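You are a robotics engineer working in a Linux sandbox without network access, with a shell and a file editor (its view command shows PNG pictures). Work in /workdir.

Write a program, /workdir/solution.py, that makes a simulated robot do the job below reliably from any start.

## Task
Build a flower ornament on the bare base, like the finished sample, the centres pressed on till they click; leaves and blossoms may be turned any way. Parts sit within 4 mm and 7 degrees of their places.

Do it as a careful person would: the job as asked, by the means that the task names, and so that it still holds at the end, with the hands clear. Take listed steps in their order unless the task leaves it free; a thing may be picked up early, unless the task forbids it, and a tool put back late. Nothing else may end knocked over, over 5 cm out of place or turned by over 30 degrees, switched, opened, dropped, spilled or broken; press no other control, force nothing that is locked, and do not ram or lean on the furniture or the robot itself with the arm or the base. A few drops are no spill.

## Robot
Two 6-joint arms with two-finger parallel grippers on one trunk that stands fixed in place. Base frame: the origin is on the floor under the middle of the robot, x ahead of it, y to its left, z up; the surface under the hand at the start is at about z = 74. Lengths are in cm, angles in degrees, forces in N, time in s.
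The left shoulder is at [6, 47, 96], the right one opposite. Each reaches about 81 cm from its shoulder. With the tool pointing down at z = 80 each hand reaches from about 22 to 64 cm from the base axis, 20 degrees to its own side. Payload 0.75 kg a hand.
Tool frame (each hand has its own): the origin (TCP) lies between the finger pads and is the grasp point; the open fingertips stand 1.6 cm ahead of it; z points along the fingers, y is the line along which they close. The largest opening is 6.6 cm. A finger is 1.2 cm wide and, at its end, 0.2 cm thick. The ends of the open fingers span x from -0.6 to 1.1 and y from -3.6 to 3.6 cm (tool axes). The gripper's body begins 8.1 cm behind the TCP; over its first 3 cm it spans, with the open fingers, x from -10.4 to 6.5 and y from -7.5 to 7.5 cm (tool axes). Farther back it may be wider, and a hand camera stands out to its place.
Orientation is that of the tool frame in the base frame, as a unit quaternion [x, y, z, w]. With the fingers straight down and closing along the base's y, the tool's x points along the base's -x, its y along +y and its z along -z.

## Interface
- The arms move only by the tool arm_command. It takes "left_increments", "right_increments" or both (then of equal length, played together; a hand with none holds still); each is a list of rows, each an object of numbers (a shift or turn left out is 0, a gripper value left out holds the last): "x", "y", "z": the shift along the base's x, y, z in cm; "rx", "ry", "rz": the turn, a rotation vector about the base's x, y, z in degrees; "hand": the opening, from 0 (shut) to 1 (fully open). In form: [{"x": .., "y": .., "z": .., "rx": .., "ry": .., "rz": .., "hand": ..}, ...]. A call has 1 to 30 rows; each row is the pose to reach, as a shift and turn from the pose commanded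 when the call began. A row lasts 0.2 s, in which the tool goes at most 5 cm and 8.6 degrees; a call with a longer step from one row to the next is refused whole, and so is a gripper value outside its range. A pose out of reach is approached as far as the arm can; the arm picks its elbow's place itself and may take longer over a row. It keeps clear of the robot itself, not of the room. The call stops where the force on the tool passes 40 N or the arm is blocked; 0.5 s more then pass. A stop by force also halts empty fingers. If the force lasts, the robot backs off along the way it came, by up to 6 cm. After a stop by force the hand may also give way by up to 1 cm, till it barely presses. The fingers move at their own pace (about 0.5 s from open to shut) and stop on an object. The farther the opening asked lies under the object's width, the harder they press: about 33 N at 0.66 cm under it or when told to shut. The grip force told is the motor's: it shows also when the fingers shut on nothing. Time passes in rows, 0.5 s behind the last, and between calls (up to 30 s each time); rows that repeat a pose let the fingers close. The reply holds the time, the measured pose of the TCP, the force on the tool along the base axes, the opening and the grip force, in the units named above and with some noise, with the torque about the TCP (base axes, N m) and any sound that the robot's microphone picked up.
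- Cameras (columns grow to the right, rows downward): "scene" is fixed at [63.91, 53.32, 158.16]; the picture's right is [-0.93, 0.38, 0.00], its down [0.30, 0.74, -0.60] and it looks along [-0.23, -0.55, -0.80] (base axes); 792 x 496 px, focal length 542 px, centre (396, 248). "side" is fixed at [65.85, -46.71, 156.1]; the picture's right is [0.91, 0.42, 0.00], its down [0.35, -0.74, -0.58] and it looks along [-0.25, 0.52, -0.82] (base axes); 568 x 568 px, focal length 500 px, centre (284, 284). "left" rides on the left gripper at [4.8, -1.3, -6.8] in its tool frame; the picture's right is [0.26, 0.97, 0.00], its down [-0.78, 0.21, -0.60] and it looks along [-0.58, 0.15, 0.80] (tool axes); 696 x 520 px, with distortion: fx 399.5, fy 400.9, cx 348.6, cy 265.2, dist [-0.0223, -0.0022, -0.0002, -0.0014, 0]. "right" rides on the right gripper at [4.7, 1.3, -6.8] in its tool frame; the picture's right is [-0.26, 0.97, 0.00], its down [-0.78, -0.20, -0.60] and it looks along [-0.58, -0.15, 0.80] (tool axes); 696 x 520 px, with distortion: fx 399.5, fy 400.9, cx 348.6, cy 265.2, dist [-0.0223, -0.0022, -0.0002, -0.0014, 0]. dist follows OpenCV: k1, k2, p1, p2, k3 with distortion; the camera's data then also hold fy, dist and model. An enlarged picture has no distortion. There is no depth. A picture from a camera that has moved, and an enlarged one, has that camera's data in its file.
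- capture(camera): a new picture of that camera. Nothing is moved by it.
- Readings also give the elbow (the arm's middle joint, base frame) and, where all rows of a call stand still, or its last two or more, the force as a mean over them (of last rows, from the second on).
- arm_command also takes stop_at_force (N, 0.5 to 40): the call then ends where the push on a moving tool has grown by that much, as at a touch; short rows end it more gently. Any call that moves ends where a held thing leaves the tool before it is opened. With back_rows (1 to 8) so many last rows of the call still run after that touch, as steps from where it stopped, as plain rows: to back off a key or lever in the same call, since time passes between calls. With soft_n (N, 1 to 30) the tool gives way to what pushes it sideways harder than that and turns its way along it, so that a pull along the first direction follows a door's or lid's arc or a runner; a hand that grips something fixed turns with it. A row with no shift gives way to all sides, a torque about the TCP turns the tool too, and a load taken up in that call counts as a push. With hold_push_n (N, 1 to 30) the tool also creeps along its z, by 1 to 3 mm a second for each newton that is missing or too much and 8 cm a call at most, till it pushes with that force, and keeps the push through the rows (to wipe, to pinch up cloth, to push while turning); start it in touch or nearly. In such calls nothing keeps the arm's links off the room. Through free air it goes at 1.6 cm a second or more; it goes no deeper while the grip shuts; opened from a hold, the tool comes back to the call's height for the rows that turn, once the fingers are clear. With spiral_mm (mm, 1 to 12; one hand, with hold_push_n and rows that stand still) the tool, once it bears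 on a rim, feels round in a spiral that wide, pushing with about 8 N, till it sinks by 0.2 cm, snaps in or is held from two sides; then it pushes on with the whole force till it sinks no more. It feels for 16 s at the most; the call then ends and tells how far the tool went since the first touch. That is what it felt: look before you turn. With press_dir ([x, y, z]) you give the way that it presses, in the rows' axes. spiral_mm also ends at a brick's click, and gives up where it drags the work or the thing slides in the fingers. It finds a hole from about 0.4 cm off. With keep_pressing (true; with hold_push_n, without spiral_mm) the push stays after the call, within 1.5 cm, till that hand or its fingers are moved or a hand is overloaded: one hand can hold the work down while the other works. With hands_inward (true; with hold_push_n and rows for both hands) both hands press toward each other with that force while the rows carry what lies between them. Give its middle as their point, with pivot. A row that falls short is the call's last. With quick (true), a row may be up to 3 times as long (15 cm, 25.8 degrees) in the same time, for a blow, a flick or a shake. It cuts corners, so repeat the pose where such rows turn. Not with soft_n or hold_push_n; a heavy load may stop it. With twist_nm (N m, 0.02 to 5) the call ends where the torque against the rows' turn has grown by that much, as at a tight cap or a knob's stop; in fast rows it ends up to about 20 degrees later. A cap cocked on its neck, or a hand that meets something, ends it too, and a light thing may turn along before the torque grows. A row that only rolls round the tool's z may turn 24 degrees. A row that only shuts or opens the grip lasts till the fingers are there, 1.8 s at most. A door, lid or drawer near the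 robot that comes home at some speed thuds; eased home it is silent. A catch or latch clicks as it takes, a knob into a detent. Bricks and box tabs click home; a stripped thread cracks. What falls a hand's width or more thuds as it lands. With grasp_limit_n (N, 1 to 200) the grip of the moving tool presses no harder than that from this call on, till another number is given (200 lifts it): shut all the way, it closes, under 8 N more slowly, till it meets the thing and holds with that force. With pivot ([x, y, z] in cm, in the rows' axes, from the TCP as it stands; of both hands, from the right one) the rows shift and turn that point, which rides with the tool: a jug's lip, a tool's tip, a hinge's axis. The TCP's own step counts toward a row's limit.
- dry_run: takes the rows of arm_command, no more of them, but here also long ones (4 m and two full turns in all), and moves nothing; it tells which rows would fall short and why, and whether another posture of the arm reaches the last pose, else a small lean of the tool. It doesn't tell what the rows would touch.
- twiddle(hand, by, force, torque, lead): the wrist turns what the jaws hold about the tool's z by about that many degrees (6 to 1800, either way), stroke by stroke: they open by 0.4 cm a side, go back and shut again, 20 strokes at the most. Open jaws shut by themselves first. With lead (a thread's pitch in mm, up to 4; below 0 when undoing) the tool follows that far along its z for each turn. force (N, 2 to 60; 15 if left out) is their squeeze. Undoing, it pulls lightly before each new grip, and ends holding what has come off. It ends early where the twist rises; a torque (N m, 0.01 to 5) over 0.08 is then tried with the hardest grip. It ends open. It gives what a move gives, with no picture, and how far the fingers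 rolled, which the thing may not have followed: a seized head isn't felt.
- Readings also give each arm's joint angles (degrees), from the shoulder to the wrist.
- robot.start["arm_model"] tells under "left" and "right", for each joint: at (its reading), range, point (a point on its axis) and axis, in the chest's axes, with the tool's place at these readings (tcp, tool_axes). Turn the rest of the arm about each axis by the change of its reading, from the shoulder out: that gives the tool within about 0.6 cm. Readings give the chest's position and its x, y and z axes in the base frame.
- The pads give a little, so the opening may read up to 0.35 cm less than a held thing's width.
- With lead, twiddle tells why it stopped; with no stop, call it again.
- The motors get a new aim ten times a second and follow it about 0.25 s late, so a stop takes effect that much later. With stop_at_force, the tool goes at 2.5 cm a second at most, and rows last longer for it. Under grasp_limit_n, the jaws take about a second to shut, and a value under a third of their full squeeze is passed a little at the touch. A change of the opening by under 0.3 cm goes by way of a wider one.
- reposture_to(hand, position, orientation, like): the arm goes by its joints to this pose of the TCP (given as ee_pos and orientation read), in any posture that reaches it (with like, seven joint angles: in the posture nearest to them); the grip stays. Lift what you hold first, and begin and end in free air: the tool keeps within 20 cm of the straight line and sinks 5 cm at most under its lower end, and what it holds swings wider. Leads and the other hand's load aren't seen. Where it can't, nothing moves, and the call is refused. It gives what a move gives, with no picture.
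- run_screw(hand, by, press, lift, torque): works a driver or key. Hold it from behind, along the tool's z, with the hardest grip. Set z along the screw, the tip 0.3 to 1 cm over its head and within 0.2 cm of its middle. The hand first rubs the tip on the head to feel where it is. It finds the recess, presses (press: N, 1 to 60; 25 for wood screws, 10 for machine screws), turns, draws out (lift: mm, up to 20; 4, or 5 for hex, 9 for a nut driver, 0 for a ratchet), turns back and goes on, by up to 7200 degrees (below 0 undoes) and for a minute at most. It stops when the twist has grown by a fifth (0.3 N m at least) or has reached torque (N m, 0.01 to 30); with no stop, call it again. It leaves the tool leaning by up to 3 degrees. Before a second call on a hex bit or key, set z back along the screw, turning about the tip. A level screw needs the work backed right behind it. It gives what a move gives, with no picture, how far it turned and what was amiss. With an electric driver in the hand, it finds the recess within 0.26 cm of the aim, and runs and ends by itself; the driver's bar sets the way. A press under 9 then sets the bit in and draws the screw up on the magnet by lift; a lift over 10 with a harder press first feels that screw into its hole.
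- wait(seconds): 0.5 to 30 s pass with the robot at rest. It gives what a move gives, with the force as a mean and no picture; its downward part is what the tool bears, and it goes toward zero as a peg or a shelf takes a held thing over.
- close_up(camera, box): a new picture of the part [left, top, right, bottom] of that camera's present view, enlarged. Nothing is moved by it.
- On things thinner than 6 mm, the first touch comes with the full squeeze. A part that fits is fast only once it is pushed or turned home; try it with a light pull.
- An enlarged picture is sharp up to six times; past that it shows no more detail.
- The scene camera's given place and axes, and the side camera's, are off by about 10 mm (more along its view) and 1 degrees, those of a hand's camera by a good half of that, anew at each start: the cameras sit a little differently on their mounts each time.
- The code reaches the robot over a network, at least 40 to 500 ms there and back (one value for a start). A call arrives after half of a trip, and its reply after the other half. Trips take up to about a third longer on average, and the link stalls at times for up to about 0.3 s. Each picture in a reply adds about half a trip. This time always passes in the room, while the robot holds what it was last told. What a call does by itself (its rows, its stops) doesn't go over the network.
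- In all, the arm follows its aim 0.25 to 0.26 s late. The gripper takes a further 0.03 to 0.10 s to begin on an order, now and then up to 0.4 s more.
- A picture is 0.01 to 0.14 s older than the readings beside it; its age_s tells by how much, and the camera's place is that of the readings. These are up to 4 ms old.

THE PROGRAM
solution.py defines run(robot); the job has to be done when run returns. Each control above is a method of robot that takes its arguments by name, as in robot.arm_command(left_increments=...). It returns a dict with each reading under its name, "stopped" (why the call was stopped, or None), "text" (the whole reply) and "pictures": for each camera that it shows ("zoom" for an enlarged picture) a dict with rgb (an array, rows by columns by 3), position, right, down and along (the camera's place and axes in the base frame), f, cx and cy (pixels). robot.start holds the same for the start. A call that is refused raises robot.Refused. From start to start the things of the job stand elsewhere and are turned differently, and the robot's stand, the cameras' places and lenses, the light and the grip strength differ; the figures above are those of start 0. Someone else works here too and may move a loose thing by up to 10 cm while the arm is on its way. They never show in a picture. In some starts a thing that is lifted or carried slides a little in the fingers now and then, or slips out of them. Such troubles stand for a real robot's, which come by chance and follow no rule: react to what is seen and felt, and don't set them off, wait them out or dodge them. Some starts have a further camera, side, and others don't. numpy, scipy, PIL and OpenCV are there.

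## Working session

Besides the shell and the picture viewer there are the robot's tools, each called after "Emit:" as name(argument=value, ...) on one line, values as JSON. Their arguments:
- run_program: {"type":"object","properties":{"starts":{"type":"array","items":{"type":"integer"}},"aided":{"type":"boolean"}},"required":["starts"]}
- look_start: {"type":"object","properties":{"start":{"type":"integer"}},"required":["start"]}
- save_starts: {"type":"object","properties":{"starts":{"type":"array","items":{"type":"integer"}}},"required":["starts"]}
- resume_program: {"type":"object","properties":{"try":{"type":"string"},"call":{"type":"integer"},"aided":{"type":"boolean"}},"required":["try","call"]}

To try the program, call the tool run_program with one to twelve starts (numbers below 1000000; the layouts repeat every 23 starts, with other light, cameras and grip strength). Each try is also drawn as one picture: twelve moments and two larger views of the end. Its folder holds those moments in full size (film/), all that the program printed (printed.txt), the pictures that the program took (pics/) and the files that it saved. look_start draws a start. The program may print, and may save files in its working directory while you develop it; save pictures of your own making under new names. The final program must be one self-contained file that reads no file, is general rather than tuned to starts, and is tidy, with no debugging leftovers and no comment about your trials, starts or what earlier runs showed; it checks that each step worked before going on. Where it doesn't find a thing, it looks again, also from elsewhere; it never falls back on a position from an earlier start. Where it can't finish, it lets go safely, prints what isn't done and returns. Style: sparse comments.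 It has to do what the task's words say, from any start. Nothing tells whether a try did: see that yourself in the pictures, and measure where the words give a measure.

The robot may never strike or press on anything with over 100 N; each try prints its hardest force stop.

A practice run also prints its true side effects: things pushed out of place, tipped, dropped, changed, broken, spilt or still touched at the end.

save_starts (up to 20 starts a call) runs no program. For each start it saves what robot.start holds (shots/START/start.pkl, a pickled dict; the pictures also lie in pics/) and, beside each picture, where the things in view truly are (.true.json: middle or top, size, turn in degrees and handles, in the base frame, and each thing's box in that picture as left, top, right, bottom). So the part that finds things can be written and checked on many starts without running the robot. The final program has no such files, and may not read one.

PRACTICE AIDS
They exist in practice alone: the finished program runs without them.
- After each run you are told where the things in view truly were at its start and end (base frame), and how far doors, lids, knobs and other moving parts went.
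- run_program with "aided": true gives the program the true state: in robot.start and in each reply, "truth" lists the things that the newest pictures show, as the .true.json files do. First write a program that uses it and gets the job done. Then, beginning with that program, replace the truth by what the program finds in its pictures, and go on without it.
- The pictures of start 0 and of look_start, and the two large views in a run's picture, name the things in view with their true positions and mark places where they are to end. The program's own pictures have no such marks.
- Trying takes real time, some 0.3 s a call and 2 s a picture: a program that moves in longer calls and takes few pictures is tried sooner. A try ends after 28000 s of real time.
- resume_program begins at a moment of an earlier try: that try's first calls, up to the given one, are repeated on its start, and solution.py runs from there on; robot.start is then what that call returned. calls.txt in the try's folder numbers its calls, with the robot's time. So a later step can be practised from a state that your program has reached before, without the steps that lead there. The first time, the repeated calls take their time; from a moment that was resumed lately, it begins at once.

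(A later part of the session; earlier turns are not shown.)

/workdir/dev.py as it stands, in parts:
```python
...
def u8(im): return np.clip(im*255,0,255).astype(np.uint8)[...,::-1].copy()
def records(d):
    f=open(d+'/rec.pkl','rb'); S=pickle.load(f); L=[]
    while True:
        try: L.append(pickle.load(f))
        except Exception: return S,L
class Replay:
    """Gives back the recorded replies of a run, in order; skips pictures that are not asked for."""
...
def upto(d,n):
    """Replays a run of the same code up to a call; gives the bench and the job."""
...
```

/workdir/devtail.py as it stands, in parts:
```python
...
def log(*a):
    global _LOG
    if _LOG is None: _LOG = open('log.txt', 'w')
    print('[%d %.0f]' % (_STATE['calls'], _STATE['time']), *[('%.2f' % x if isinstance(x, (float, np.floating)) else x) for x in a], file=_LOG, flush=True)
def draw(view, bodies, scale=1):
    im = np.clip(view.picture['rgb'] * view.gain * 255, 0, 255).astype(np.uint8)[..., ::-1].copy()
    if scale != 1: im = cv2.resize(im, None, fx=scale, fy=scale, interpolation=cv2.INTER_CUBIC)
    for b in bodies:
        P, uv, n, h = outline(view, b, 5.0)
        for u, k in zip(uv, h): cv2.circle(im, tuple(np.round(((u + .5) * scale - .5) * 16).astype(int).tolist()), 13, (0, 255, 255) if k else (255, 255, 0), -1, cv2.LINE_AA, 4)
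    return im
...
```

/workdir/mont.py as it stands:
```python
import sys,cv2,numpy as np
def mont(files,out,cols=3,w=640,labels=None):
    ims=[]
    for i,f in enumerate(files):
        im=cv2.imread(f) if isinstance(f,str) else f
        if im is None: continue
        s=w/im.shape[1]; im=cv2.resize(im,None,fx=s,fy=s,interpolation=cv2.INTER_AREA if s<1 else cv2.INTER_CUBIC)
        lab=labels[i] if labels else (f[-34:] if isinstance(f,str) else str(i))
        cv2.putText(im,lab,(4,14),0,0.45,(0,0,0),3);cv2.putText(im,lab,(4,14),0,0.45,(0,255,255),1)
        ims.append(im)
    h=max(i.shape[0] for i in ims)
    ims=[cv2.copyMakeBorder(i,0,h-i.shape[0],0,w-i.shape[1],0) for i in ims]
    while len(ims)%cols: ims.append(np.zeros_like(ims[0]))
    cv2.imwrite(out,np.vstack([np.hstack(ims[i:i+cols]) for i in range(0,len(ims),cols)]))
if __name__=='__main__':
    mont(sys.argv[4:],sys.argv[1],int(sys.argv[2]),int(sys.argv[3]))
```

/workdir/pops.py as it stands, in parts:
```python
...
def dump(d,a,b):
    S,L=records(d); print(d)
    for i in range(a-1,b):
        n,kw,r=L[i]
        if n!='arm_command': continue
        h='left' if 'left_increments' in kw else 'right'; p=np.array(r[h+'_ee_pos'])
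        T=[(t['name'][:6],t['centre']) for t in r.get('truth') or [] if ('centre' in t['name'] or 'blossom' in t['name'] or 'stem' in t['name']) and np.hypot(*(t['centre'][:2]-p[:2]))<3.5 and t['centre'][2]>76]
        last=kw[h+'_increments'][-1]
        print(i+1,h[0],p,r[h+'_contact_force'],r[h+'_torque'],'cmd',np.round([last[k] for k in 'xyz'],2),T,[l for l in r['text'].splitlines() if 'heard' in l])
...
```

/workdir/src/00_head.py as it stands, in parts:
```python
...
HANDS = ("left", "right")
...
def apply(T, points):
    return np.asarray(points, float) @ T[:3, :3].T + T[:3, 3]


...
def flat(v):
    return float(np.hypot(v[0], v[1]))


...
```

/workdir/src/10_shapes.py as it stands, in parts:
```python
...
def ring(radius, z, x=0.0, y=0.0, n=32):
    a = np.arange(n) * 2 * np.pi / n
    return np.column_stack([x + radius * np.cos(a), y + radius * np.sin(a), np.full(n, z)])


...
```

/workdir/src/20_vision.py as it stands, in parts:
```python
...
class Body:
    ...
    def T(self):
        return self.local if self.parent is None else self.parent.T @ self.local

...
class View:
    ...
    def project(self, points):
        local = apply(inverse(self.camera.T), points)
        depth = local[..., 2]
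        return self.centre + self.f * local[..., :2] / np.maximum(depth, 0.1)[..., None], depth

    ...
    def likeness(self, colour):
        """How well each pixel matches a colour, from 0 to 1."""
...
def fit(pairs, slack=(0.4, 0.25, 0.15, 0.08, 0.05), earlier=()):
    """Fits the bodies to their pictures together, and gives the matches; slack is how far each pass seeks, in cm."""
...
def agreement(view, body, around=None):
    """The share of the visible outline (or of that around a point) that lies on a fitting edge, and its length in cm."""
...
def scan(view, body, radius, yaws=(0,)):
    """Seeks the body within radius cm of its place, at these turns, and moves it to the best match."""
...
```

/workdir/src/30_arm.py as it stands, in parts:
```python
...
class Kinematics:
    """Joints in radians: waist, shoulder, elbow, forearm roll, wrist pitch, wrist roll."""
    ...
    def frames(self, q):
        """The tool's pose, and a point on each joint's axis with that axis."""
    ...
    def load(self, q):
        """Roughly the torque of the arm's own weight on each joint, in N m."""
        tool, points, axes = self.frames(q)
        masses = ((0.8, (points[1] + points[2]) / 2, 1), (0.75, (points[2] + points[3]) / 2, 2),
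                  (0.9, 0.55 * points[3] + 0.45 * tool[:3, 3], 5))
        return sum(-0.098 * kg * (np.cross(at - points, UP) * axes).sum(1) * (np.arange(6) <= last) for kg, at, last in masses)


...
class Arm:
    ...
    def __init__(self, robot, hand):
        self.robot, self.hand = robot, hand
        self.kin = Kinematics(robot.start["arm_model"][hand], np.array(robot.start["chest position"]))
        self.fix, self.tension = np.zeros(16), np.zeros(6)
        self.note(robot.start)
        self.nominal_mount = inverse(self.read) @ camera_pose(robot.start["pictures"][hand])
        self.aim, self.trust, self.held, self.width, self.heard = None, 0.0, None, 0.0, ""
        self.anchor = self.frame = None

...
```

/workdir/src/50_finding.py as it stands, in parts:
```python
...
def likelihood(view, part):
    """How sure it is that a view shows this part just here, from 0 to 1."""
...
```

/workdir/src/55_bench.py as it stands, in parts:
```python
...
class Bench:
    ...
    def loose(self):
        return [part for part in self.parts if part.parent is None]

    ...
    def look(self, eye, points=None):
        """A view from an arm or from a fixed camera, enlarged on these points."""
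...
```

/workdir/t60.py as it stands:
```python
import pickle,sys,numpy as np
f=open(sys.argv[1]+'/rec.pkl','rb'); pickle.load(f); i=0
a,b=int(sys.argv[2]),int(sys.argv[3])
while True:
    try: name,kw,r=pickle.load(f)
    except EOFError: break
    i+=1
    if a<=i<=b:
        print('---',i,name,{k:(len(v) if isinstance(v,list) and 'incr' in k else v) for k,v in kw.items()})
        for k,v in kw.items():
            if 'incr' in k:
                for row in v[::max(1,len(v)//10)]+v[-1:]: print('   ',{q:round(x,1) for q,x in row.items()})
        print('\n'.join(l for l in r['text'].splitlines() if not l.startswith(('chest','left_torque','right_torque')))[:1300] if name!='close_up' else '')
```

View /workdir/o.png

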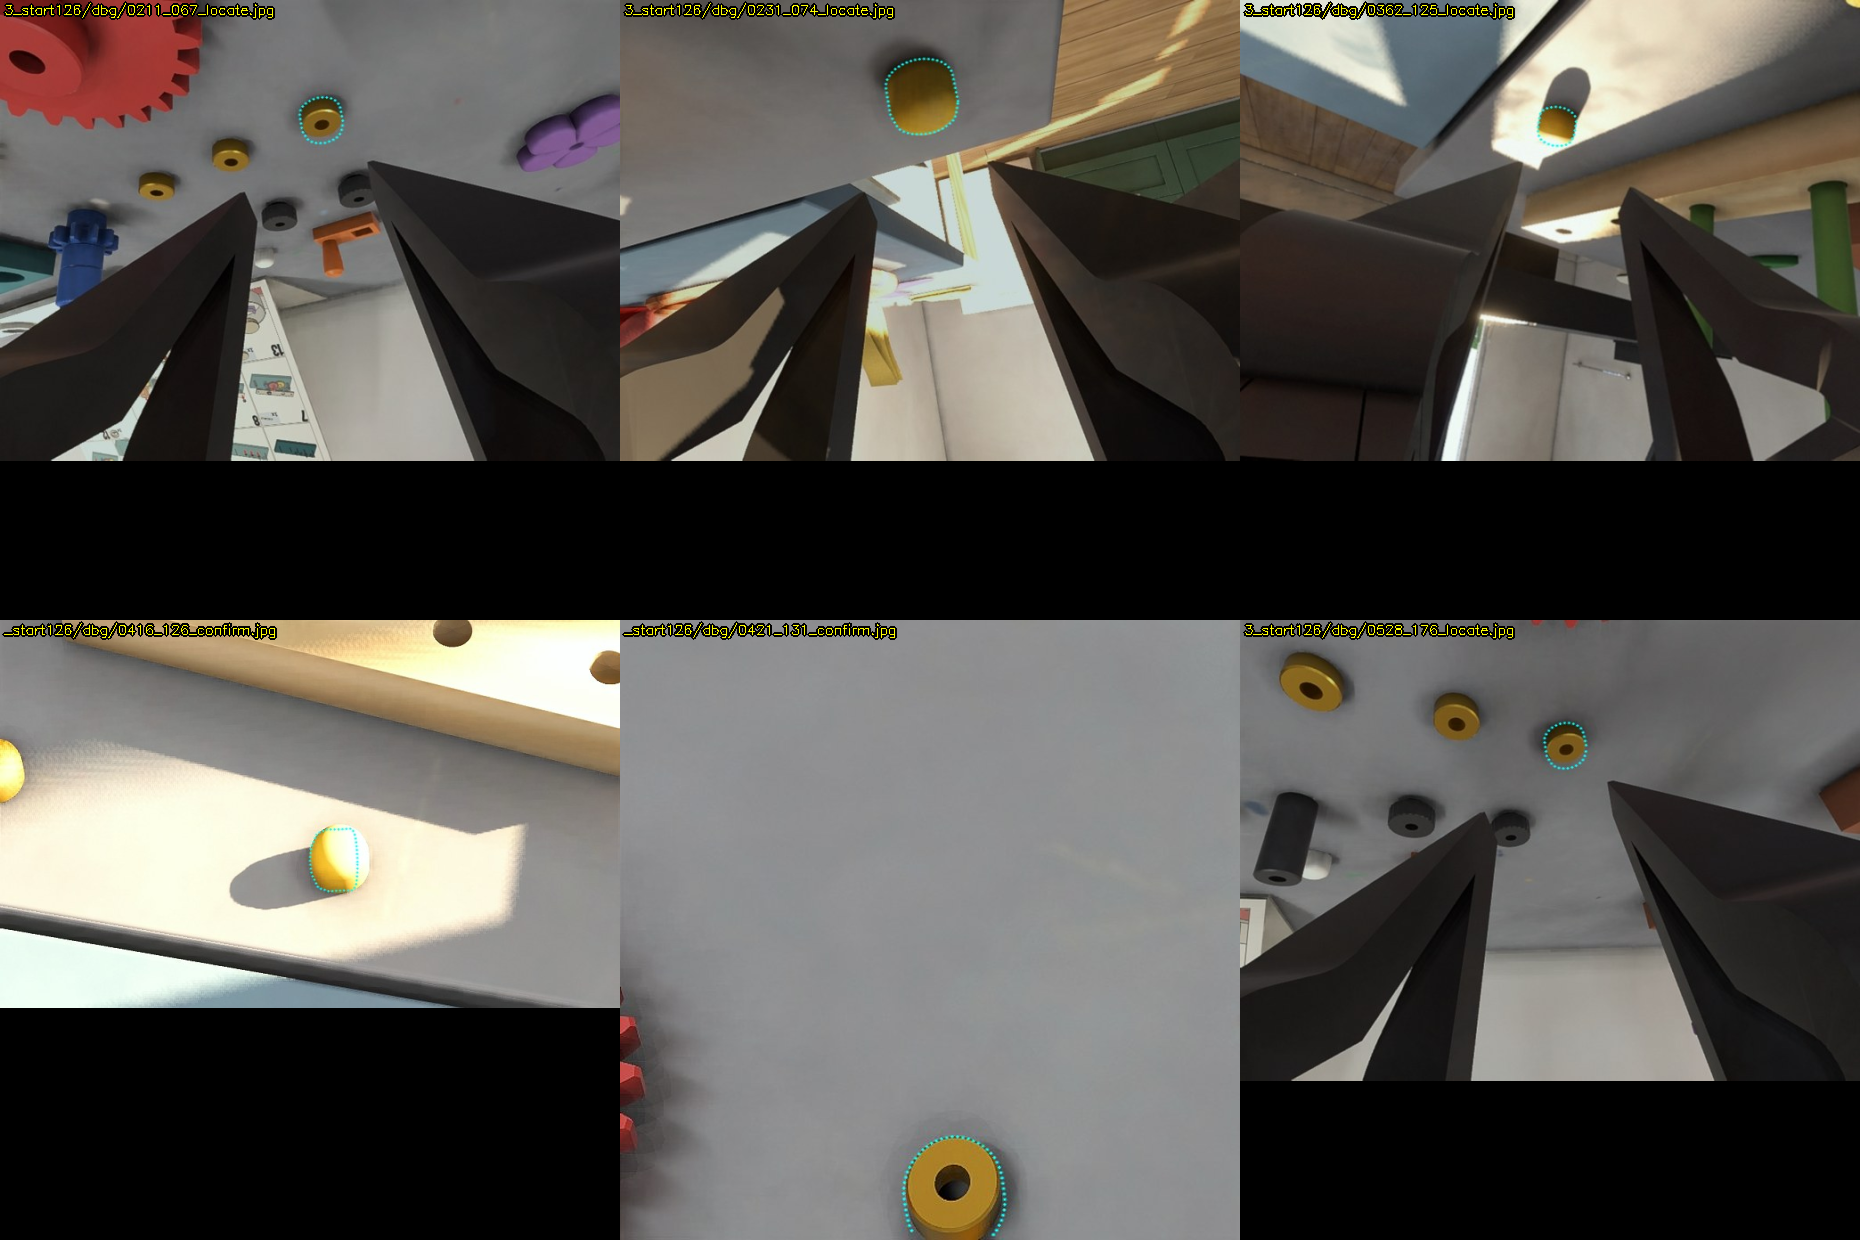

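```bash
cd /workdir && python3 t60.py runs/033_start126 232 239 | grep -vE "^left_|elbow|time|grip_force|opening|orientation" | cut -c1-150 | awk '/^---/{n=0} /^    \{/{last=$0; next} {if(last){print last; last=""} print}'; cat > t70.py <<'E'
from dev import *
import dev
b,j=upto('033_start126',361)
R=b.robot; del R.reply
arm=b.arms[0]; part=[p for p in b.loose() if p.kind=='centre' and abs(p.T[0,3]-45)<2][0]
R.i=361
view=b.look(arm)
print(part.T[:3,3]); a=draw(view,[part],4)
print(scan(view,part,2.5)); c=draw(view,[part],4)
fit([(view, part)], (0.5, 0.3, 0.2, 0.12, 0.08, 0.05)); d=draw(view,[part],4)
print(agreement(view,part),likelihood(view,part),part.T[:3,3],b.gain['left'])
u,v=view.project(part.middle)[0].astype(int)
top = apply(part.T, np.vstack([ring(0.2, 1.3, n=4), ring(0.7, 1.1, n=8)]))
uv=view.project(top)[0].round().astype(int); print(view.picture['rgb'][uv[:,1],uv[:,0]].tolist())
cr=lambda im:im[4*(v-70):4*(v+70),4*(u-70):4*(u+70)]
up=lambda m:cv2.resize(m,None,fx=4,fy=4)
mont([cr(up(view.picture['rgb'][...,::-1])),cr(a),cr(c),cr(d)]+[cr(up(u8(np.dstack([view.likeness(k)]*3)))) for k in('yellow','glare')],'o.png',3,500)
E
python3 t70.py
```

```text
--- 232 arm_command {'right_increments': 5}
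    {'x': -0.3, 'y': 0.3, 'z': -0.7, 'rx': 0.8, 'ry': 0.1, 'rz': 0.2}
right_ee_pos: [25.78, 21.98, 78.48]
right_contact_force: [-1.7, -5.7, 0.1]
right_joint angles: [72.2, 66.8, 0.0, 40.9, 12.7, 31.2, -24.8]
right hand out of reach, approached as far as the arm can: row 4 (row 4: the arm would meet the robot's body; short by 0.6 cm and 0.0 degrees)
right joints allow a turn about the tool's z of: [140.0, 0.0]
--- 233 arm_command {'right_increments': 7}
    {'x': -0.1, 'y': 0.0, 'z': -2.0, 'rx': -0.1, 'ry': 0.3, 'rz': 0.1}
right_ee_pos: [25.77, 21.99, 78.48]
right_contact_force: [-1.4, -4.0, 2.0]
right_joint angles: [72.2, 66.8, 0.0, 40.9, 12.7, 31.2, -24.8]
right hand out of reach, approached as far as the arm can: row 2 (row 2: the arm would meet the robot's body; short by 0.5 cm and 0.0 degrees)
right joints allow a turn about the tool's z of: [140.0, 0.0]
--- 234 arm_command {'right_increments': 6}
    {'x': -0.1, 'y': -0.0, 'z': -1.3, 'rx': -0.1, 'ry': 0.2, 'rz': 0.1}
right_ee_pos: [25.74, 21.97, 78.46]
right_contact_force: [-0.5, -2.9, 1.4]
right_joint angles: [72.2, 66.8, 0.0, 40.9, 12.7, 31.3, -24.8]
right hand out of reach, approached as far as the arm can: row 3 (row 3: the arm would meet the robot's body; short by 0.5 cm and 0.0 degrees)
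right joints allow a turn about the tool's z of: [140.0, 0.0]
--- 235 arm_command {'right_increments': 6}
    {'x': -0.1, 'y': -0.0, 'z': -1.3, 'rx': 0.0, 'ry': 0.2, 'rz': 0.1}
right_ee_pos: [25.76, 22.02, 78.5]
right_contact_force: [1.0, 1.3, 0.9]
right_joint angles: [72.2, 66.8, 0.0, 40.9, 12.7, 31.0, -24.8]
right hand out of reach, approached as far as the arm can: row 3 (row 3: the arm would meet the robot's body; short by 0.4 cm and 0.0 degrees)
right joints allow a turn about the tool's z of: [140.0, 0.0]
--- 236 arm_command {'right_increments': 6}
    {'x': -0.1, 'y': -0.0, 'z': -1.3, 'rx': -0.2, 'ry': 0.3, 'rz': 0.2}
right_ee_pos: [25.74, 22.01, 78.47]
right_contact_force: [0.7, 0.4, 0.4]
right_joint angles: [72.2, 66.8, 0.0, 40.9, 12.8, 31.0, -24.8]
right hand out of reach, approached as far as the arm can: row 3 (row 3: the arm would meet the robot's body; short by 0.5 cm and 0.0 degrees)
right joints allow a turn about the tool's z of: [140.0, 0.0]
--- 237 arm_command {'right_increments': 6}
    {'x': -0.1, 'y': -0.0, 'z': -1.3, 'rx': -0.1, 'ry': 0.3, 'rz': 0.1}
right_ee_pos: [25.71, 22.04, 78.46]
right_contact_force: [0.5, 0.5, 1.6]
right_joint angles: [72.2, 66.8, 0.0, 40.9, 12.8, 31.1, -24.8]
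right hand out of reach, approached as far as the arm can: row 3 (row 3: the arm would meet the robot's body; short by 0.4 cm and 0.0 degrees)
right joints allow a turn about the tool's z of: [140.0, 0.0]
--- 238 arm_command {'right_increments': 6}
    {'x': -0.1, 'y': -0.0, 'z': -1.3, 'rx': -0.1, 'ry': 0.3, 'rz': 0.1}
right_ee_pos: [25.7, 22.03, 78.44]
right_contact_force: [1.0, 0.1, 1.1]
right_joint angles: [72.2, 66.8, 0.0, 40.9, 12.8, 31.1, -24.8]
right hand out of reach, approached as far as the arm can: row 3 (row 3: the arm would meet the robot's body; short by 0.4 cm and 0.0 degrees)
right joints allow a turn about the tool's z of: [140.0, 0.0]
--- 239 arm_command {'right_increments': 1, 'grasp_limit_n': 200}
    {'x': 0.0, 'y': 0.0, 'z': 0.0, 'rx': 0.0, 'ry': 0.0, 'rz': 0.0, 'hand': 0.0}
right_ee_pos: [25.6, 21.99, 78.18]
right_contact_force: [1.8, 4.4, -0.5]
right_mean force: [0.49, 2.09, 0.01]
right_joint angles: [72.3, 66.8, 0.0, 41.6, 13.5, 30.3, -25.4]
right joints allow a turn about the tool's z of: [140.0, 0.0]
Trying again: the yellow centre is not where it was taken to be.
Trying again: the yellow centre is not in the fingers.
Trying again: the green leaf is not where it was taken to be.
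[45.42 23.41 74.  ]
0.9908668511708577
(0.6945620911351171, 6.393697502923871) 0.0 [45.2  23.12 73.99] [1.17 1.2  1.17]
[[208, 202, 161], [206, 206, 190], [206, 207, 207], [208, 208, 196], [121, 84, 17], [134, 97, 26], [154, 114, 34], [207, 205, 162], [206, 206, 208], [208, 207, 209], [207, 197, 137], [120, 82, 16]]
```

View /workdir/o.png

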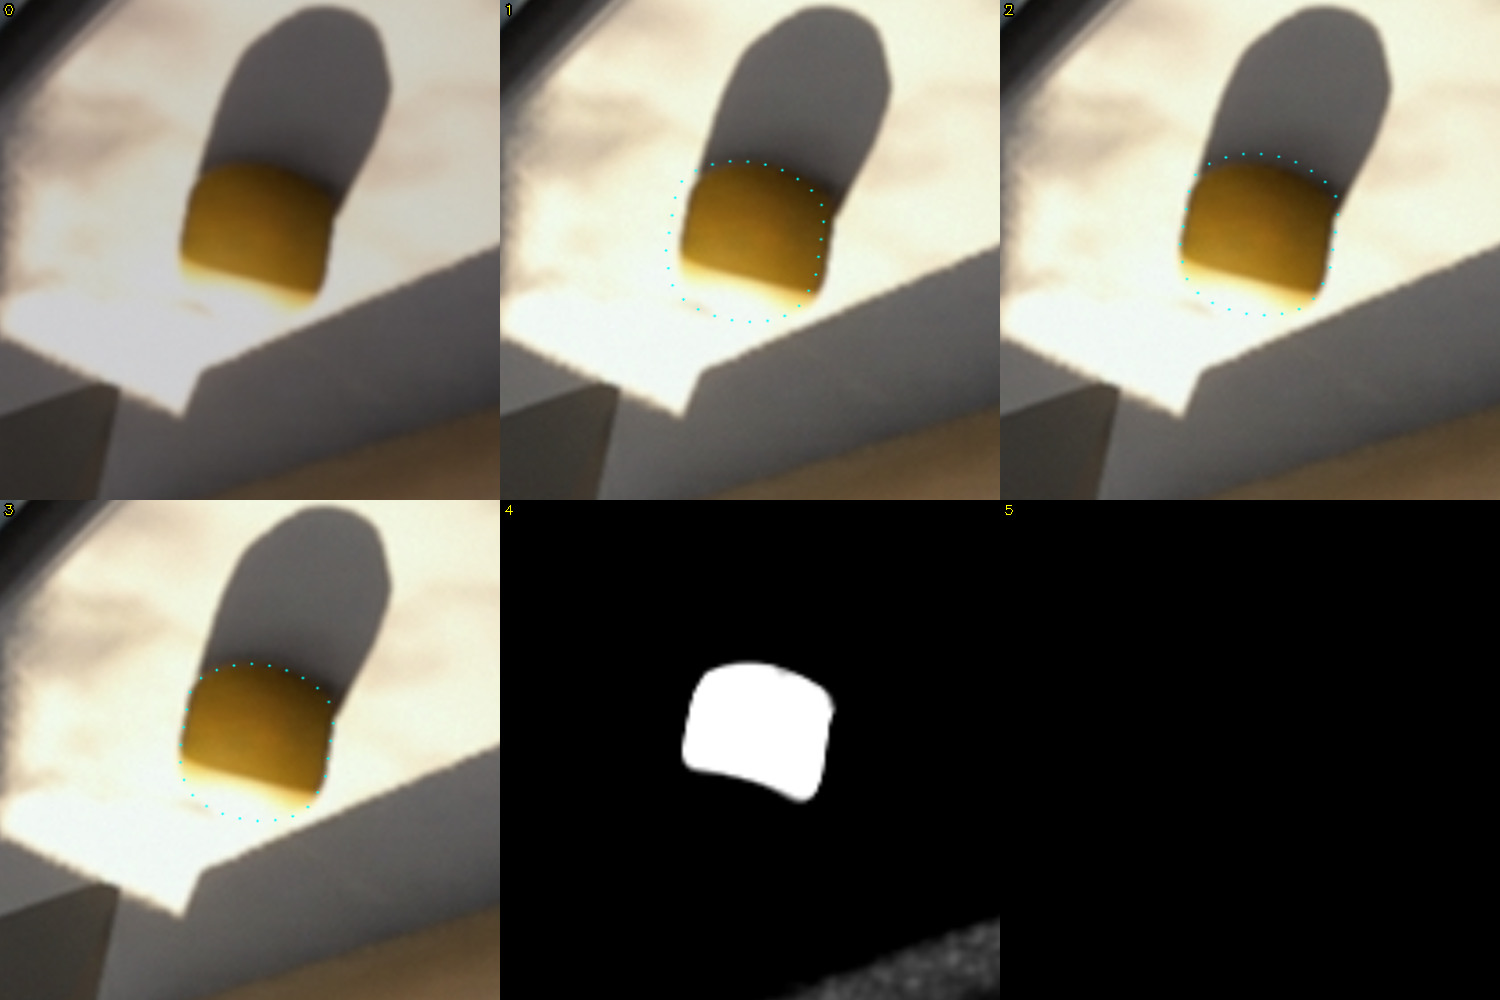

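```bash
cd /workdir && sed -n 1,58p src/30_arm.py; grep -n "def white_balance" -A12 src/*.py | cut -d- -f3-; cat > t71.py <<'E'
from dev import *
import re,collections
why_=collections.Counter(); hit=[]; ok=[]
for d in sorted(glob.glob('runs/0[123]*')):
    if not os.path.exists(d+'/rec.pkl'): continue
    try: S,L=records(d)
    except Exception: continue
    if 'arm_model' not in S: continue
    K={h:Kinematics(S['arm_model'][h],np.array(S['chest position'])) for h in HANDS}
    for i,(n,kw,r) in enumerate(L):
        if n!='arm_command': continue
        h='left' if 'left_increments' in kw else 'right'
        m=[l for l in r['text'].splitlines() if 'out of reach' in l]
        q=np.radians(r[h+'_joint angles'])[K[h].real]
        if m:
            w=re.sub(r'[\d.]+','#',m[0].split('(',1)[-1]); why_[w[:70]]+=1
        if (m and 'body' in m[0]) or (q[0]>1.05 and q[1]>0.6):
            P=K[h].frames(q)[1]-np.array(S['chest position'])*[1,1,0]
            seg=np.vstack([np.linspace(P[1],P[2],15),np.linspace(P[2],P[3],15)]); k=np.argmin(np.hypot(seg[:,0],seg[:,1]))
            (hit if m and 'body' in m[0] else ok).append((d[5:],i+1,h,np.degrees(q).round(0),P[2].round(1),seg[k].round(1),round(flat(seg[k]),1)))
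print(why_.most_common(8))
last=None
for x in hit:
    if last is None or x[0]!=last[0] or x[1]>last[1]+8: print('HIT',*x)
    last=x
for x in sorted(ok,key=lambda x:x[-1])[:60:4]: print('ok',*x)
E
python3 t71.py
```

```text
# ---------------------------------------------------------------- arm kinematics

class Kinematics:
    """Joints in radians: waist, shoulder, elbow, forearm roll, wrist pitch, wrist roll."""

    def __init__(self, model, chest):
        real = [i for i, (low, high) in enumerate(model["range"]) if high > low]
        self.real = real
        self.limits = np.radians(model["range"])[real] + [0.06, -0.06]
        self.limits[1, 1] += 0.066  # the shoulder may go right to its end stop
        at, point = np.radians(model["at"])[real], np.array(model["point"])[real] + chest
        self.side = float(np.sign(model["axis"][0][2]))
        self.shoulder = point[1]
        upper, fore = point[2] - point[1], point[4] - point[2]
        self.upper, self.fore = np.linalg.norm(upper), np.linalg.norm(fore)
        self.hand = np.linalg.norm(np.array(model["tcp"]) + chest - point[4])
        self.kink = np.arctan2(upper @ toward(np.degrees(self.side * at[0])), upper[2]) - at[1]

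    def frames(self, q):
        """The tool's pose, and a point on each joint's axis with that axis."""
        R = turn([0, 0, self.side * q[0]])
        pitch = R[:, 1]
        elbow = self.shoulder + self.upper * (R @ [np.sin(q[1] + self.kink), 0, np.cos(q[1] + self.kink)])
        R = R @ turn([0, q[1] + q[2] - np.pi / 2, 0])
        wrist, along = elbow + self.fore * R[:, 0], R[:, 0]
        R = R @ turn([self.side * q[3], 0, 0])
        bend = R[:, 1]
        R = R @ turn([0, q[4], 0]) @ turn([self.side * q[5], 0, 0])
        tool = pose(wrist + self.hand * R[:, 0], np.column_stack([-R[:, 2], R[:, 1], R[:, 0]]))
        points = np.array([self.shoulder, self.shoulder, elbow, wrist, wrist, wrist])
        return tool, points, np.array([self.side * UP, pitch, pitch, self.side * along, bend, self.side * R[:, 0]])

    def forward(self, q):
        return self.frames(q)[0]

    def jacobian(self, q):
        tool, points, axes = self.frames(q)
        return np.vstack([np.cross(axes, tool[:3, 3] - points).T, axes.T])

    def solve(self, T, near=None):
        """Joints for a tool pose, elbow up, with the wrist nearest to a posture; None where out of reach."""
        w = T[:3, 3] - self.hand * T[:3, 2] - self.shoulder
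        far = np.linalg.norm(w)
        if not 8 < far < self.upper + self.fore - 0.3:
            return None
        lift = np.arccos((self.upper ** 2 + far ** 2 - self.fore ** 2) / (2 * self.upper * far))
        inner = np.arccos((self.upper ** 2 + self.fore ** 2 - far ** 2) / (2 * self.upper * self.fore))
        waist, shoulder = np.arctan2(w[1], w[0]), np.arctan2(flat(w), w[2]) - lift - self.kink
        elbow = np.pi - inner + self.kink
        M = (turn([0, 0, waist]) @ turn([0, shoulder + elbow - np.pi / 2, 0])).T @ np.column_stack([T[:3, 2], T[:3, 1], -T[:3, 0]])
        q = np.array([self.side * waist, shoulder, elbow, self.side * np.arctan2(M[1, 0], -M[2, 0]),
                      np.arccos(np.clip(M[0, 0], -1, 1)), self.side * np.arctan2(M[0, 1], M[0, 2])])
        flipped = np.r_[q[:3], wrap(q[3] + np.pi, 2 * np.pi), -q[4], wrap(q[5] + np.pi, 2 * np.pi)]
        return min(q, flipped, key=lambda j: abs(j[3] - (0 if near is None else near[3])))

    def load(self, q):
src/40_calibration.py:51:def white_balance(picture):
    """Gains that turn the table to a middle grey."""
    view = View(picture, Body(camera_pose(picture)), np.ones(3))
    spots = np.array([(x, y, TABLE) for x in np.arange(22, 68, 0.7) for y in np.arange(-30, 30, 0.7)])
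    uv, depth = view.project(spots)
    uv = uv[view.inside(uv, 2) & (depth > 1)].astype(int)
    colours = cv2.blur(view.rgb, (3, 3))[uv[:, 1], uv[:, 0]] + 0.004 if len(uv) > 200 else view.rgb[::8, ::8].reshape(-1, 3) + 0.004
    colours = colours[colours.mean(1) > 0.6 * np.percentile(colours.mean(1), 50)]
    tint = np.log(colours / colours.mean(1, keepdims=True))
    for keep in (70, 60):
        off = np.linalg.norm(tint - np.median(tint, 0), axis=1)
        near = off <= np.percentile(off, keep)
        colours, tint = colours[near], tint[near]
[('row #: joint # at its end (# is at the shoulder); short by # cm and # ', 33), ("row #: the arm would meet the robot's body; short by # cm and # degree", 30), ("row #: the arm can't take that pose from this posture; short by # cm a", 5)]
HIT 025_start34 403 right [ 72.  67.  40.  13.  32. -25.] [ 15.3 -18.5 102.2] [19.1 -6.9 98.4] 20.3
HIT 029_start80 218 right [ 72.  67.  40.  13.  32. -25.] [ 15.3 -18.5 102.2] [19.1 -6.8 98.5] 20.3
HIT 030_start80 194 right [ 72.  68.  39.  13.  33. -25.] [ 15.4 -18.5 101.8] [19.2 -6.8 98.1] 20.4
HIT 033_start126 232 right [ 72.  67.  41.  13.  31. -25.] [ 15.1 -18.5 102.3] [18.9 -6.9 98.4] 20.1
ok 029_start85 499 right [ 88.  55.  53. -55.  73. 101.] [  7.2 -19.1 108.5] [  7.9  -0.8 102.6] 8.0
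ok 019_start3 177 left [ 83.  35.  71. -41.  58.  81.] [  8.6  25.2 117.3] [ 11.4   0.6 110.3] 11.5
ok 020_start1 40 right [ 82.  47.  42. -29.  61.  53.] [  9.8 -21.3 112. ] [ 12.6  -2.2 112.3] 12.8
ok 029_start78 29 right [ 80.  36.  54. -16.  73.  38.] [  9.7 -24.9 116.8] [ 13.6  -1.6 116.6] 13.7
ok 025_start34 848 right [ 80.  42.  80. -48.  71. 120.] [ 10.4 -22.8 114.1] [ 13.9  -3.2 101.5] 14.2
ok 022_start22 638 left [ 79.  35.  72. -40.  62.  80.] [ 10.1  25.3 117.2] [ 14.3   3.1 110.4] 14.6
ok 020_start0 72 right [ 79.  50.  63. -27.  72. 100.] [ 11.1 -20.8 111. ] [ 14.5  -3.3 103.7] 14.9
ok 021_start2 41 right [ 79.  39.  36. -14.  89.  41.] [ 10.5 -23.9 115.5] [ 14.5  -3.5 120.9] 15.0
ok 029_start81 21 left [ 79.  36.  56. -15.  73.  43.] [ 10.4  25.2 117. ] [ 15.    2.1 116.2] 15.1
ok 020_start8 531 right [ 78.  37.  56. -29.  82.  79.] [ 10.6 -24.6 116.3] [ 14.9  -3.6 115.2] 15.3
ok 025_start35 22 left [ 78.  36.  56. -15.  73.  43.] [ 10.5  25.2 116.9] [ 15.2   2.1 116.3] 15.4
ok 020_start8 35 right [ 78.  40.  36. -15.  91.  40.] [ 10.9 -23.8 115.3] [ 15.2  -3.5 120.8] 15.6
ok 013_start6 38 right [ 78.  36.  56. -12.  74.  45.] [ 10.7 -25.1 116.8] [ 15.1  -4.2 116.3] 15.7
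ok 028_start51 22 left [ 78.  36.  55. -12.  75.  39.] [ 10.7  25.  116.7] [ 15.2   4.  116.2] 15.7
ok 025_start27 32 right [78. 36. 55. -9. 74. 37.] [ 10.8 -25.  116.7] [ 15.3  -4.1 116.2] 15.8
```

```bash
cd /workdir && cat > t72.py <<'E'
import glob,re,collections,numpy as np
st=collections.defaultdict(lambda:[0,0,[]])
for f in sorted(glob.glob('runs/0[23]*/log.txt')):
    if f[5:8]<'024': continue
    T=open(f).read().split('MOVE ')[1:]
    for t in T:
        h=t.splitlines()[0]
        m=re.match(r'the (\w+) (leaf|centre|heart|blossom) \[(.*?)\] (\S+) (\w+) \((.*)\) (-?\d+) to',h)
        if not m: continue
        kind=m[2]; tilt=int(m[7]); al=int(m[6].split(',')[0]); ask=abs((al+90)%180-90) if kind=='leaf' else 0
        pre=t.split('  hold ')[0]
        bad='at part' in pre and 'FAILED' in pre
        key=(kind,ask,'<33' if tilt<33 else '<40' if tilt<40 else '40+')
        if 'at part' in pre:
            st[key][0]+=1; st[key][1]+=bad
            if bad: st[key][2].append(f[5:-8].replace('start','')+':'+re.findall(r'\[(\d+) \d+\] FAILED',pre)[0])
for k in sorted(st): print(k,*st[k])
E
python3 t72.py; python3 - <<'E'
import pickle,numpy as np,cv2
out=[]
for s in range(40):
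    S=pickle.load(open(f'/workdir/shots/{s}/start.pkl','rb'))
    for n,p in S['pictures'].items():
        m=cv2.blur(p['rgb'].max(2),(3,3)); top=m.max(); out.append((int(top),round(float((m>top-8).mean()),3)))
print(sorted(o for o in out if o[1]>0.01 and o[0]<245)); print(sorted(o[0] for o in out)[:40])
E
```

```text
('blossom', 0, '40+') 13 1 ['025_34:843']
('blossom', 0, '<33') 157 0 []
('blossom', 0, '<40') 20 0 []
('centre', 0, '40+') 39 5 ['025_34:412', '029_80:227', '030_80:203', '033_126:240', '033_99:315']
('centre', 0, '<33') 155 0 []
('centre', 0, '<40') 22 0 []
('heart', 0, '40+') 4 0 []
('heart', 0, '<33') 82 0 []
('heart', 0, '<40') 19 1 ['025_43:57']
('leaf', 0, '40+') 14 0 []
('leaf', 0, '<33') 115 0 []
('leaf', 0, '<40') 8 0 []
('leaf', 14, '40+') 1 0 []
('leaf', 14, '<33') 29 0 []
('leaf', 14, '<40') 5 0 []
('leaf', 27, '40+') 4 1 ['028_51:121']
('leaf', 27, '<33') 5 0 []
('leaf', 27, '<40') 4 0 []
('leaf', 40, '40+') 2 1 ['028_46:141']
('leaf', 40, '<33') 1 0 []
('leaf', 40, '<40') 6 2 ['029_80:537', '033_113:136']
('leaf', 70, '<33') 2 1 ['028_53:125']
('leaf', 90, '<33') 7 1 ['030_89:111']
('leaf', 90, '<40') 4 0 []
[(234, 0.076), (238, 0.082), (240, 0.036)]
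[222, 230, 233, 233, 234, 235, 238, 238, 240, 241, 242, 245, 247, 247, 247, 247, 248, 248, 248, 249, 249, 250, 250, 250, 251, 251, 251, 252, 252, 252, 252, 253, 253, 253, 254, 254, 254, 254, 254, 254]
```

```bash
cd /workdir && for x in 028_start51:121 028_start46:141 029_start80:537 033_start113:136 028_start53:125 030_start89:111 033_start99:315; do d=${x%:*}; n=${x#*:}; echo "== $x"; grep -vE "spot|sight|dip|inspect" runs/$d/log.txt | grep -B6 -A3 -E "^\[$n [0-9]+\] FAILED" | grep -vE "short|straighten" | cut -c1-150; done; python3 t60.py runs/033_start113 130 136 | grep -E "^---|left_opening|left_ee_pos|left_grip" | tr '\n' ' ' | sed 's/---/\n/g'; d=runs/033_start99/dbg; ls $d | awk -F_ '$1>=303 && $1<=325' | tr '\n' ' '; python3 t60.py runs/033_start99 308 315 | grep -E "^---|left_opening|left_ee_pos|left_contact|reach" | tr '\n' ' ' | sed 's/---/\n/g'
```

```text
== 028_start51:121
[95 224]   hold 4.21 [-0.01 -0.14 -0.05  0.98 -0.23 -0.34] [0.85]
[108 248] MOVE the green leaf [66.13 10.36 74.01] -4.01 left (27, 0.0, -0.7) 42 to [24.  6. 74.]
[110 257]   locate leaf [66.05 10.59 74.  ] -85.07 0.96 12.77 0.96 lean 0.24 anchor [-0.08 -0.   -0.05]
[112 261]   locate leaf [66.07 10.53 74.  ] -85.21 0.97 13.67 0.97 lean 0.40 anchor [-0.1  -0.   -0.09]
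[118 272]   at part [-0.08 -0.03 -0.3 ]
[119 276]   askew 0.00
[121 280] FAILED the green leaf did not come to rest between the fingers
[121 280] MOVE drag the green leaf [66.07 10.53 74.  ] -2.27 left 41.96 34 [ 0.11  5.   -0.  ]
[123 286]   locate leaf [66.62 10.68 73.99] -83.40 0.99 16.02 0.99 lean 0.62 anchor [-0.07 -0.05 -0.1 ]
[123 286] FAILED the green leaf lies otherwise than planned
== 028_start46:141
[127 230]   locate leaf [68.36 14.01 74.03] 5.13 0.93 14.42 0.93 lean 0.63 anchor [0.02 0.07 0.03]
[127 230] MOVE the green leaf [68.36 14.01 74.03] -3.74 left (320, 0.0, -1.3) 42 to [32. -8. 74.]
[129 236]   locate leaf [68.31 13.85 74.04] 5.16 0.94 13.39 0.94 lean 0.61 anchor [0.02 0.01 0.01]
[131 239]   locate leaf [68.31 13.85 74.03] 5.02 0.93 12.65 0.93 lean 0.72 anchor [ 0.    0.02 -0.01]
[138 248]   at part [-0.02 -0.02 -0.09]
[139 252]   askew 0.00
[141 255] FAILED the green leaf did not come to rest between the fingers
[141 255] MOVE the green leaf [68.31 13.85 74.03] -4.28 left (320, 0.0, -1.3) 42 to [32. -8. 74.]
[143 261]   locate leaf [68.23 13.46 74.04] -0.15 0.95 12.79 0.95 lean 0.69 anchor [ 0.01  0.03 -0.01]
[145 264]   locate leaf [68.21 13.51 74.04] -0.13 0.96 12.90 0.96 lean 0.70 anchor [ 0.01  0.03 -0.01]
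== 029_start80:537
[522 1065]   stir [-0.75 -0.65 -2.18] [-2.8  5.3 -2.9]
[527 1071] MOVE the green leaf [66.04 16.09 73.99] -4.04 left (220, 0.0, -1.3) 37 to [25. -8. 74.]
[529 1098]   locate leaf [66.03 16.14 73.98] 82.42 1.00 14.56 1.00 lean 0.61 anchor [-0.02 -0.   -0.02]
[531 1102]   locate leaf [66.09 16.08 73.98] 82.25 0.99 15.48 0.99 lean 0.76 anchor [-0.05 -0.   -0.08]
[536 1110]   at part [ 0.13 -0.07  0.1 ]
[537 1113]   ! left stopped in row 1 (left hand): the held thing left the tool; the commanded pose is now the measured one stopped in row 1 (left hand
[537 1113] FAILED the left arm was stopped: stopped in row 1 (left hand): the held thing left the tool; the commanded pose is now the measured one
[537 1113] MOVE the green leaf [66.09 16.08 73.98] -4.44 left (250, 0.0, -2.2) 32 to [42.  0. 74.]
[539 1134]   locate leaf [66.89 14.73 73.98] 121.28 1.00 13.52 1.00 lean 0.69 anchor [ 0.07  0.08 -0.14]
[539 1134] FAILED the green leaf lies otherwise than planned
== 033_start113:136
[122 231] MOVE the green leaf [62.95  7.99 73.99] -3.83 left (40, 0.0, -1.3) 37 to [24.  1. 74.]
[124 239]   locate leaf [62.73  7.82 73.97] -53.93 1.00 16.09 1.00 lean 0.16 anchor [-0.17  0.02 -0.19]
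[126 241]   locate leaf [62.72  7.82 73.96] -54.12 0.98 15.41 0.98 lean 0.31 anchor [-0.21  0.02 -0.25]
[133 251]   at part [-0.17  0.16 -0.44]
[136 257]   ! left stopped in row 4 (left hand): the held thing left the tool; the commanded pose is now the measured one stopped in row 4 (left hand)
[136 257] FAILED the left arm was stopped: stopped in row 4 (left hand): the held thing left the tool; the commanded pose is now the measured one
[140 266] MOVE the green leaf [ 64.58 -11.29  74.  ] -3.72 right (90, 0.0, -1.5) 32 to [ 36. -10.  74.]
[142 285]   locate leaf [ 64.36 -11.26  74.  ] -72.16 0.92 16.31 0.92 lean 0.46 anchor [-0.03 -0.01 -0.01]
[144 288]   locate leaf [ 64.45 -11.22  74.  ] -72.10 0.92 16.43 0.92 lean 0.63 anchor [-0.06 -0.01 -0.08]
== 028_start53:125
[117 268]   locate leaf [ 62.93 -13.83  74.01] -67.01 1.00 16.64 1.00 lean 0.53 anchor [ 0.04 -0.05  0.05]
[117 268] MOVE the green leaf [ 62.93 -13.83  74.01] -3.82 right (70, 0.0, -2.2) 32 to [ 33. -14.  74.]
[119 282]   locate leaf [ 62.92 -13.72  74.01] -66.57 1.00 16.01 1.00 lean 0.40 anchor [ 0.01 -0.01  0.01]
[121 286]   locate leaf [ 62.93 -13.72  74.01] -66.65 0.78 16.15 0.78 lean 0.50 anchor [ 0.01 -0.01  0.01]
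[122 290]   at part [-0.11 -0.05 -0.14]
[125 299]   ! right stopped in row 7 (right hand): the held thing left the tool; the commanded pose is now the measured one stopped in row 7 (right ha
[125 299] FAILED the right arm was stopped: stopped in row 7 (right hand): the held thing left the tool; the commanded pose is now the measured one
[129 308] MOVE the white blossom [ 67.89 -20.63  74.01] -2.60 right (36, -0.57, 0.0) 26 to [33.  2. 74.]
[131 320]   locate blossom [ 67.93 -20.59  74.02] -7.93 0.72 19.14 0.72 lean 0.20 anchor [ 0.05 -0.    0.09]
[133 324]   locate blossom [ 67.94 -20.58  74.02] -7.91 0.76 19.61 0.76 lean 0.22 anchor [ 0.05 -0.    0.09]
== 030_start89:111
[103 177]   locate leaf [62.77 -9.8  73.94] -64.08 0.86 16.21 0.86 lean 0.67 anchor [-0.16 -0.   -0.21]
[103 177] MOVE the green leaf [62.77 -9.8  73.94] -4.01 right (90, 0.0, -1.5) 32 to [ 28. -19.  74.]
[105 189]   locate leaf [62.78 -9.8  73.94] -63.61 1.00 16.40 1.00 lean 0.86 anchor [-0.07  0.   -0.07]
[107 192]   locate leaf [62.81 -9.77 73.93] -63.66 0.99 16.50 0.99 lean 0.96 anchor [-0.11  0.   -0.12]
[108 195]   at part [-0.13  0.03 -0.09]
[109 200]   askew 0.00
[111 203] FAILED the green leaf did not come to rest between the fingers
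[111 203] MOVE drag the green leaf [62.81 -9.77 73.93] -2.03 right 120.89 38 [ 0.28 -4.99 -0.  ]
[113 209]   locate leaf [ 61.98 -10.47  73.9 ] -66.01 1.00 15.57 1.00 lean 1.03 anchor [-0.17 -0.01 -0.02]
[115 212]   locate leaf [ 62.03 -10.42  73.9 ] -65.79 1.00 16.30 1.00 lean 1.16 anchor [-0.2  -0.01 -0.05]
== 033_start99:315
[289 542]   hold 5.53 [ 0.   -0.01 -0.02 -0.01 -0.18  0.02] [0.96]
[303 558] MOVE the yellow centre [63.71 11.26 73.99] -0.71 left (312, 0.0, 0.0) 42 to the centre on the 11.6 cm stem
[305 565]   locate centre [63.66 11.4  73.97] -0.00 1.00 6.27 1.00 lean 0.01 anchor [-0.16 -0.01 -0.15]
[307 568]   locate centre [63.67 11.39 73.97] 0.00 1.00 6.51 1.00 lean 0.02 anchor [-0.17 -0.01 -0.17]
[313 578]   at part [-0.25 -0.02 -0.3 ]
[315 581] FAILED the yellow centre is not in the fingers
[318 589] MOVE the yellow centre [63.48 12.03 74.  ] -1.40 left (300, 0.0, 0.0) 42 to the centre on the 11.6 cm stem
[320 596]   locate centre [63.43 11.93 73.7 ] 0.01 1.00 6.41 1.00 lean 1.67 anchor [-0.02  0.01 -0.02]
[322 599]   locate centre [63.4  11.96 73.7 ] 0.01 1.00 6.45 1.00 lean 1.61 anchor [-0.02  0.01 -0.02]

 130 arm_command {'left_increments': 2} left_ee_pos: [63.39, 8.92, 75.81] left_opening: 5.18 left_grip_force: 0.0 
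 131 arm_command {'left_increments': 2} left_ee_pos: [63.3, 8.85, 75.7] left_opening: 5.18 left_grip_force: 0.0 
 132 arm_command {'left_increments': 2} left_ee_pos: [63.39, 8.88, 76.15] left_opening: 5.18 left_grip_force: 0.0 
 133 arm_command {'left_increments': 2} left_ee_pos: [63.58, 8.77, 76.41] left_opening: 5.18 left_grip_force: 0.1 
 134 arm_command {'left_increments': 1, 'grasp_limit_n': 4} left_ee_pos: [63.54, 8.82, 76.35] left_opening: 2.28 left_grip_force: 3.9 
 135 arm_command {'left_increments': 1, 'grasp_limit_n': 18} left_ee_pos: [63.56, 8.83, 76.35] left_opening: 2.22 left_grip_force: 16.5 
 136 arm_command {'left_increments': 8} left_ee_pos: [63.5, 8.92, 76.68] left_opening: 0.0 left_grip_force: 17.2 0303_105_inspect.jpg 0303_106_inspect.jpg 0305_107_locate.jpg 0307_108_locate.jpg 0320_109_locate.jpg 0322_110_locate.jpg 
 308 arm_command {'left_increments': 10} left_ee_pos: [64.03, 12.14, 76.67] left_contact_force: [-3.6, 1.2, 1.3] left_opening: 3.29 
 309 arm_command {'left_increments': 2} left_ee_pos: [63.8, 12.43, 76.15] left_contact_force: [4.9, -3.0, -3.2] left_opening: 3.29 
 310 arm_command {'left_increments': 4} left_ee_pos: [63.92, 12.46, 76.45] left_contact_force: [2.5, 0.1, -1.4] left_opening: 3.29 
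 311 arm_command {'left_increments': 2} left_ee_pos: [64.08, 12.34, 76.63] left_contact_force: [4.2, -1.6, -1.9] left_opening: 3.29 
 312 arm_command {'left_increments': 2} left_ee_pos: [63.81, 12.41, 76.38] left_contact_force: [5.0, -1.5, -2.6] left_opening: 3.29 
 313 arm_command {'left_increments': 2} left_ee_pos: [64.15, 12.36, 76.85] left_contact_force: [1.6, -0.1, -1.3] left_opening: 3.29 
 314 arm_command {'left_increments': 1, 'grasp_limit_n': 200} left_ee_pos: [64.27, 12.0, 77.58] left_contact_force: [1.4, 0.1, -0.7] left_opening: 0.02 
 315 arm_command {'left_increments': 8} left_ee_pos: [63.86, 12.16, 79.17] left_contact_force: [3.9, -1.2, -2.3] left_opening: 0.02 
```

```bash
cd /workdir && cat > t73.py <<'E'
from dev import *
for d in ('033_start126','033_start113'):
    R=Replay('runs/'+d); out={}
    for i,f in R.files.items():
        im=cv2.imread(f); m=cv2.blur(im.max(2),(3,3)); top=int(m.max())
        out.setdefault(R.L[i][1]['camera'],[]).append('%d/%d'%(top,100*(m>0.93*top).mean()))
    for k,v in out.items(): print(d,k,' '.join(v[::max(1,len(v)//40)]))
E
python3 t73.py; cat > t74.py <<'E'
import glob,re,numpy as np
for f in sorted(glob.glob('runs/0[23]*/log.txt')):
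    if f[5:8]<'026': continue
    for t in open(f).read().split('MOVE ')[1:]:
        if t.startswith('drag') and 'dragged' in t:
            v=lambda s:np.array([float(x) for x in s.split()])
            L=re.findall(r'locate \w+ \[(.*?)\] (\S+)',t); sh=v(re.findall(r'\[(.*?)\]',t.splitlines()[0])[-1])
            print(f[5:-8].replace('start',''),t.split()[3],t.splitlines()[0].split('[')[-2].split()[-1],'want %.1f got %.1f'%(np.linalg.norm(sh),(v(L[-1][0])-v(L[1][0]))@sh/np.linalg.norm(sh)),'turn %.0f'%(float(L[-1][1])-float(L[1][1])),end=' | ')
E
python3 t74.py
```

```text
033_start126 scene 255/4 235/1 242/0 235/0 255/0 255/0 255/1 254/0 255/0 255/0 227/0 209/0 231/0 231/0 230/0 230/0 237/0 254/0 200/0 255/1 255/3 255/14 255/0 255/0 255/28 255/6 255/28 240/0 241/0 241/0 186/0 182/0 255/4 255/34 237/0 235/0 241/0 239/0 255/7 255/15 255/4 255/2 200/0 254/0 255/39 255/0 255/0 248/0 248/0 246/0 244/0 239/0
033_start126 side 255/10 245/1 250/0 250/0 255/4 210/0 255/4 255/4 211/6 210/0 235/0 232/0 237/0 242/2 254/2 239/2 255/4 255/1 255/5 255/4 211/6 210/0 255/5 255/4 255/7 255/13 255/12 255/5 255/11 255/12 255/13 255/12 255/23 255/3 255/5 255/1 255/4 255/28 211/6 209/0 255/14 255/13 255/14 255/1 255/1 255/4 255/5 252/0
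033_start126 left 223/1 202/0 209/0 221/5 217/2 202/1 199/0 204/2 126/0 125/0 127/0 169/0 150/0 178/0 198/2 203/2 190/1 215/10 206/10 199/11 213/2 203/2 226/2 193/0 201/2 203/7 217/4 202/3 204/7 208/1 210/1 199/0 166/0 208/4 200/2 209/1 203/0 195/0 208/0 178/0 210/6 207/11 208/7 212/6 207/5 212/11 203/3 201/6 197/2 214/5 195/1 184/0 195/1 210/1 197/1 204/1 178/0 183/0 197/0 174/0 185/0
033_start126 right 255/19 255/26 255/9 255/17 255/2 255/2 255/6 255/6 255/13 255/2 255/4 255/0 255/7 255/29 255/25 255/16 255/2 255/4 255/9 251/0 255/2 248/2 253/3 255/2 255/12 255/21 255/14 255/12 255/11 255/1 255/12 255/9 255/33 255/15 255/8 255/4 254/0 255/2 255/0 207/7 254/1 245/0
033_start113 scene 255/12 255/3 255/1 255/1 254/0 255/1 254/0 254/0 253/0 255/1 255/1 255/1 255/1 255/1 255/1 255/3 255/3 255/2 255/2 255/1 255/1 255/1 255/3 254/2
033_start113 side 249/9 248/1 248/4 240/0 246/1 241/0 241/0 241/0 241/0 243/0 244/0 241/0 242/0 245/0 245/0 246/0 243/0 245/0 244/0 245/1 246/0 245/0 245/0 245/0 246/0 242/0 246/0 248/0 242/0 246/0 246/0 246/0 248/0 246/0 244/0 245/0 244/0 244/1 245/1 243/1 245/1
033_start113 left 255/1 247/5 234/14 255/16 255/7 255/6 255/8 255/0 255/0 251/9 255/10 238/8 255/11 244/7 255/3 249/2 254/5 255/5 227/1 243/1 247/2 230/4 255/4 255/3 255/0 255/5 254/0 255/0 255/12 229/11 255/6 248/3 255/7 255/7 255/11 244/2 255/10 253/15 255/0 233/2 250/0 252/6 239/10 251/4 255/6 255/5 255/0 250/17 251/16 240/2 255/5 251/11 244/9
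033_start113 right 255/11 255/13 255/16 255/18 255/7 255/2 255/12 248/1 250/0 255/0 254/0 255/7 255/7 255/9 255/3 255/2 255/9 255/9 255/1 255/12 255/12 255/12 255/7 255/5 255/12 255/11 255/3 255/3 255/1 255/1 255/2 255/4 255/4 255/0 255/7 255/7 255/0 255/0 255/13 255/5 255/4 255/4 255/5 252/6 255/11 255/3 255/3 255/10 255/11
028_46 leaf 46 want 3.5 got 3.0 turn -5 | 028_51 leaf 36 want 5.0 got 4.5 turn 3 | 028_53 leaf 38 want 5.0 got 4.7 turn 2 | 028_53 leaf 32 want 3.5 got 3.1 turn -3 | 028_63 heart 32 want 3.5 got 3.3 turn -5 | 029_80 leaf 46 want 5.0 got 4.9 turn 7 | 029_89 leaf 46 want 5.0 got 4.9 turn 8 | 029_90 heart 42 want 2.0 got 1.8 turn -2 | 030_89 leaf 46 want 5.0 got 4.6 turn 9 | 030_89 leaf 38 want 5.0 got 4.6 turn -1 | 033_113 heart 42 want 2.0 got 1.8 turn -1 | 033_113 leaf 44 want 2.0 got 1.9 turn -2 | 033_126 leaf 46 want 5.0 got 4.8 turn 1 | 033_99 leaf 54 want 5.0 got 4.6 turn -3 | 
```

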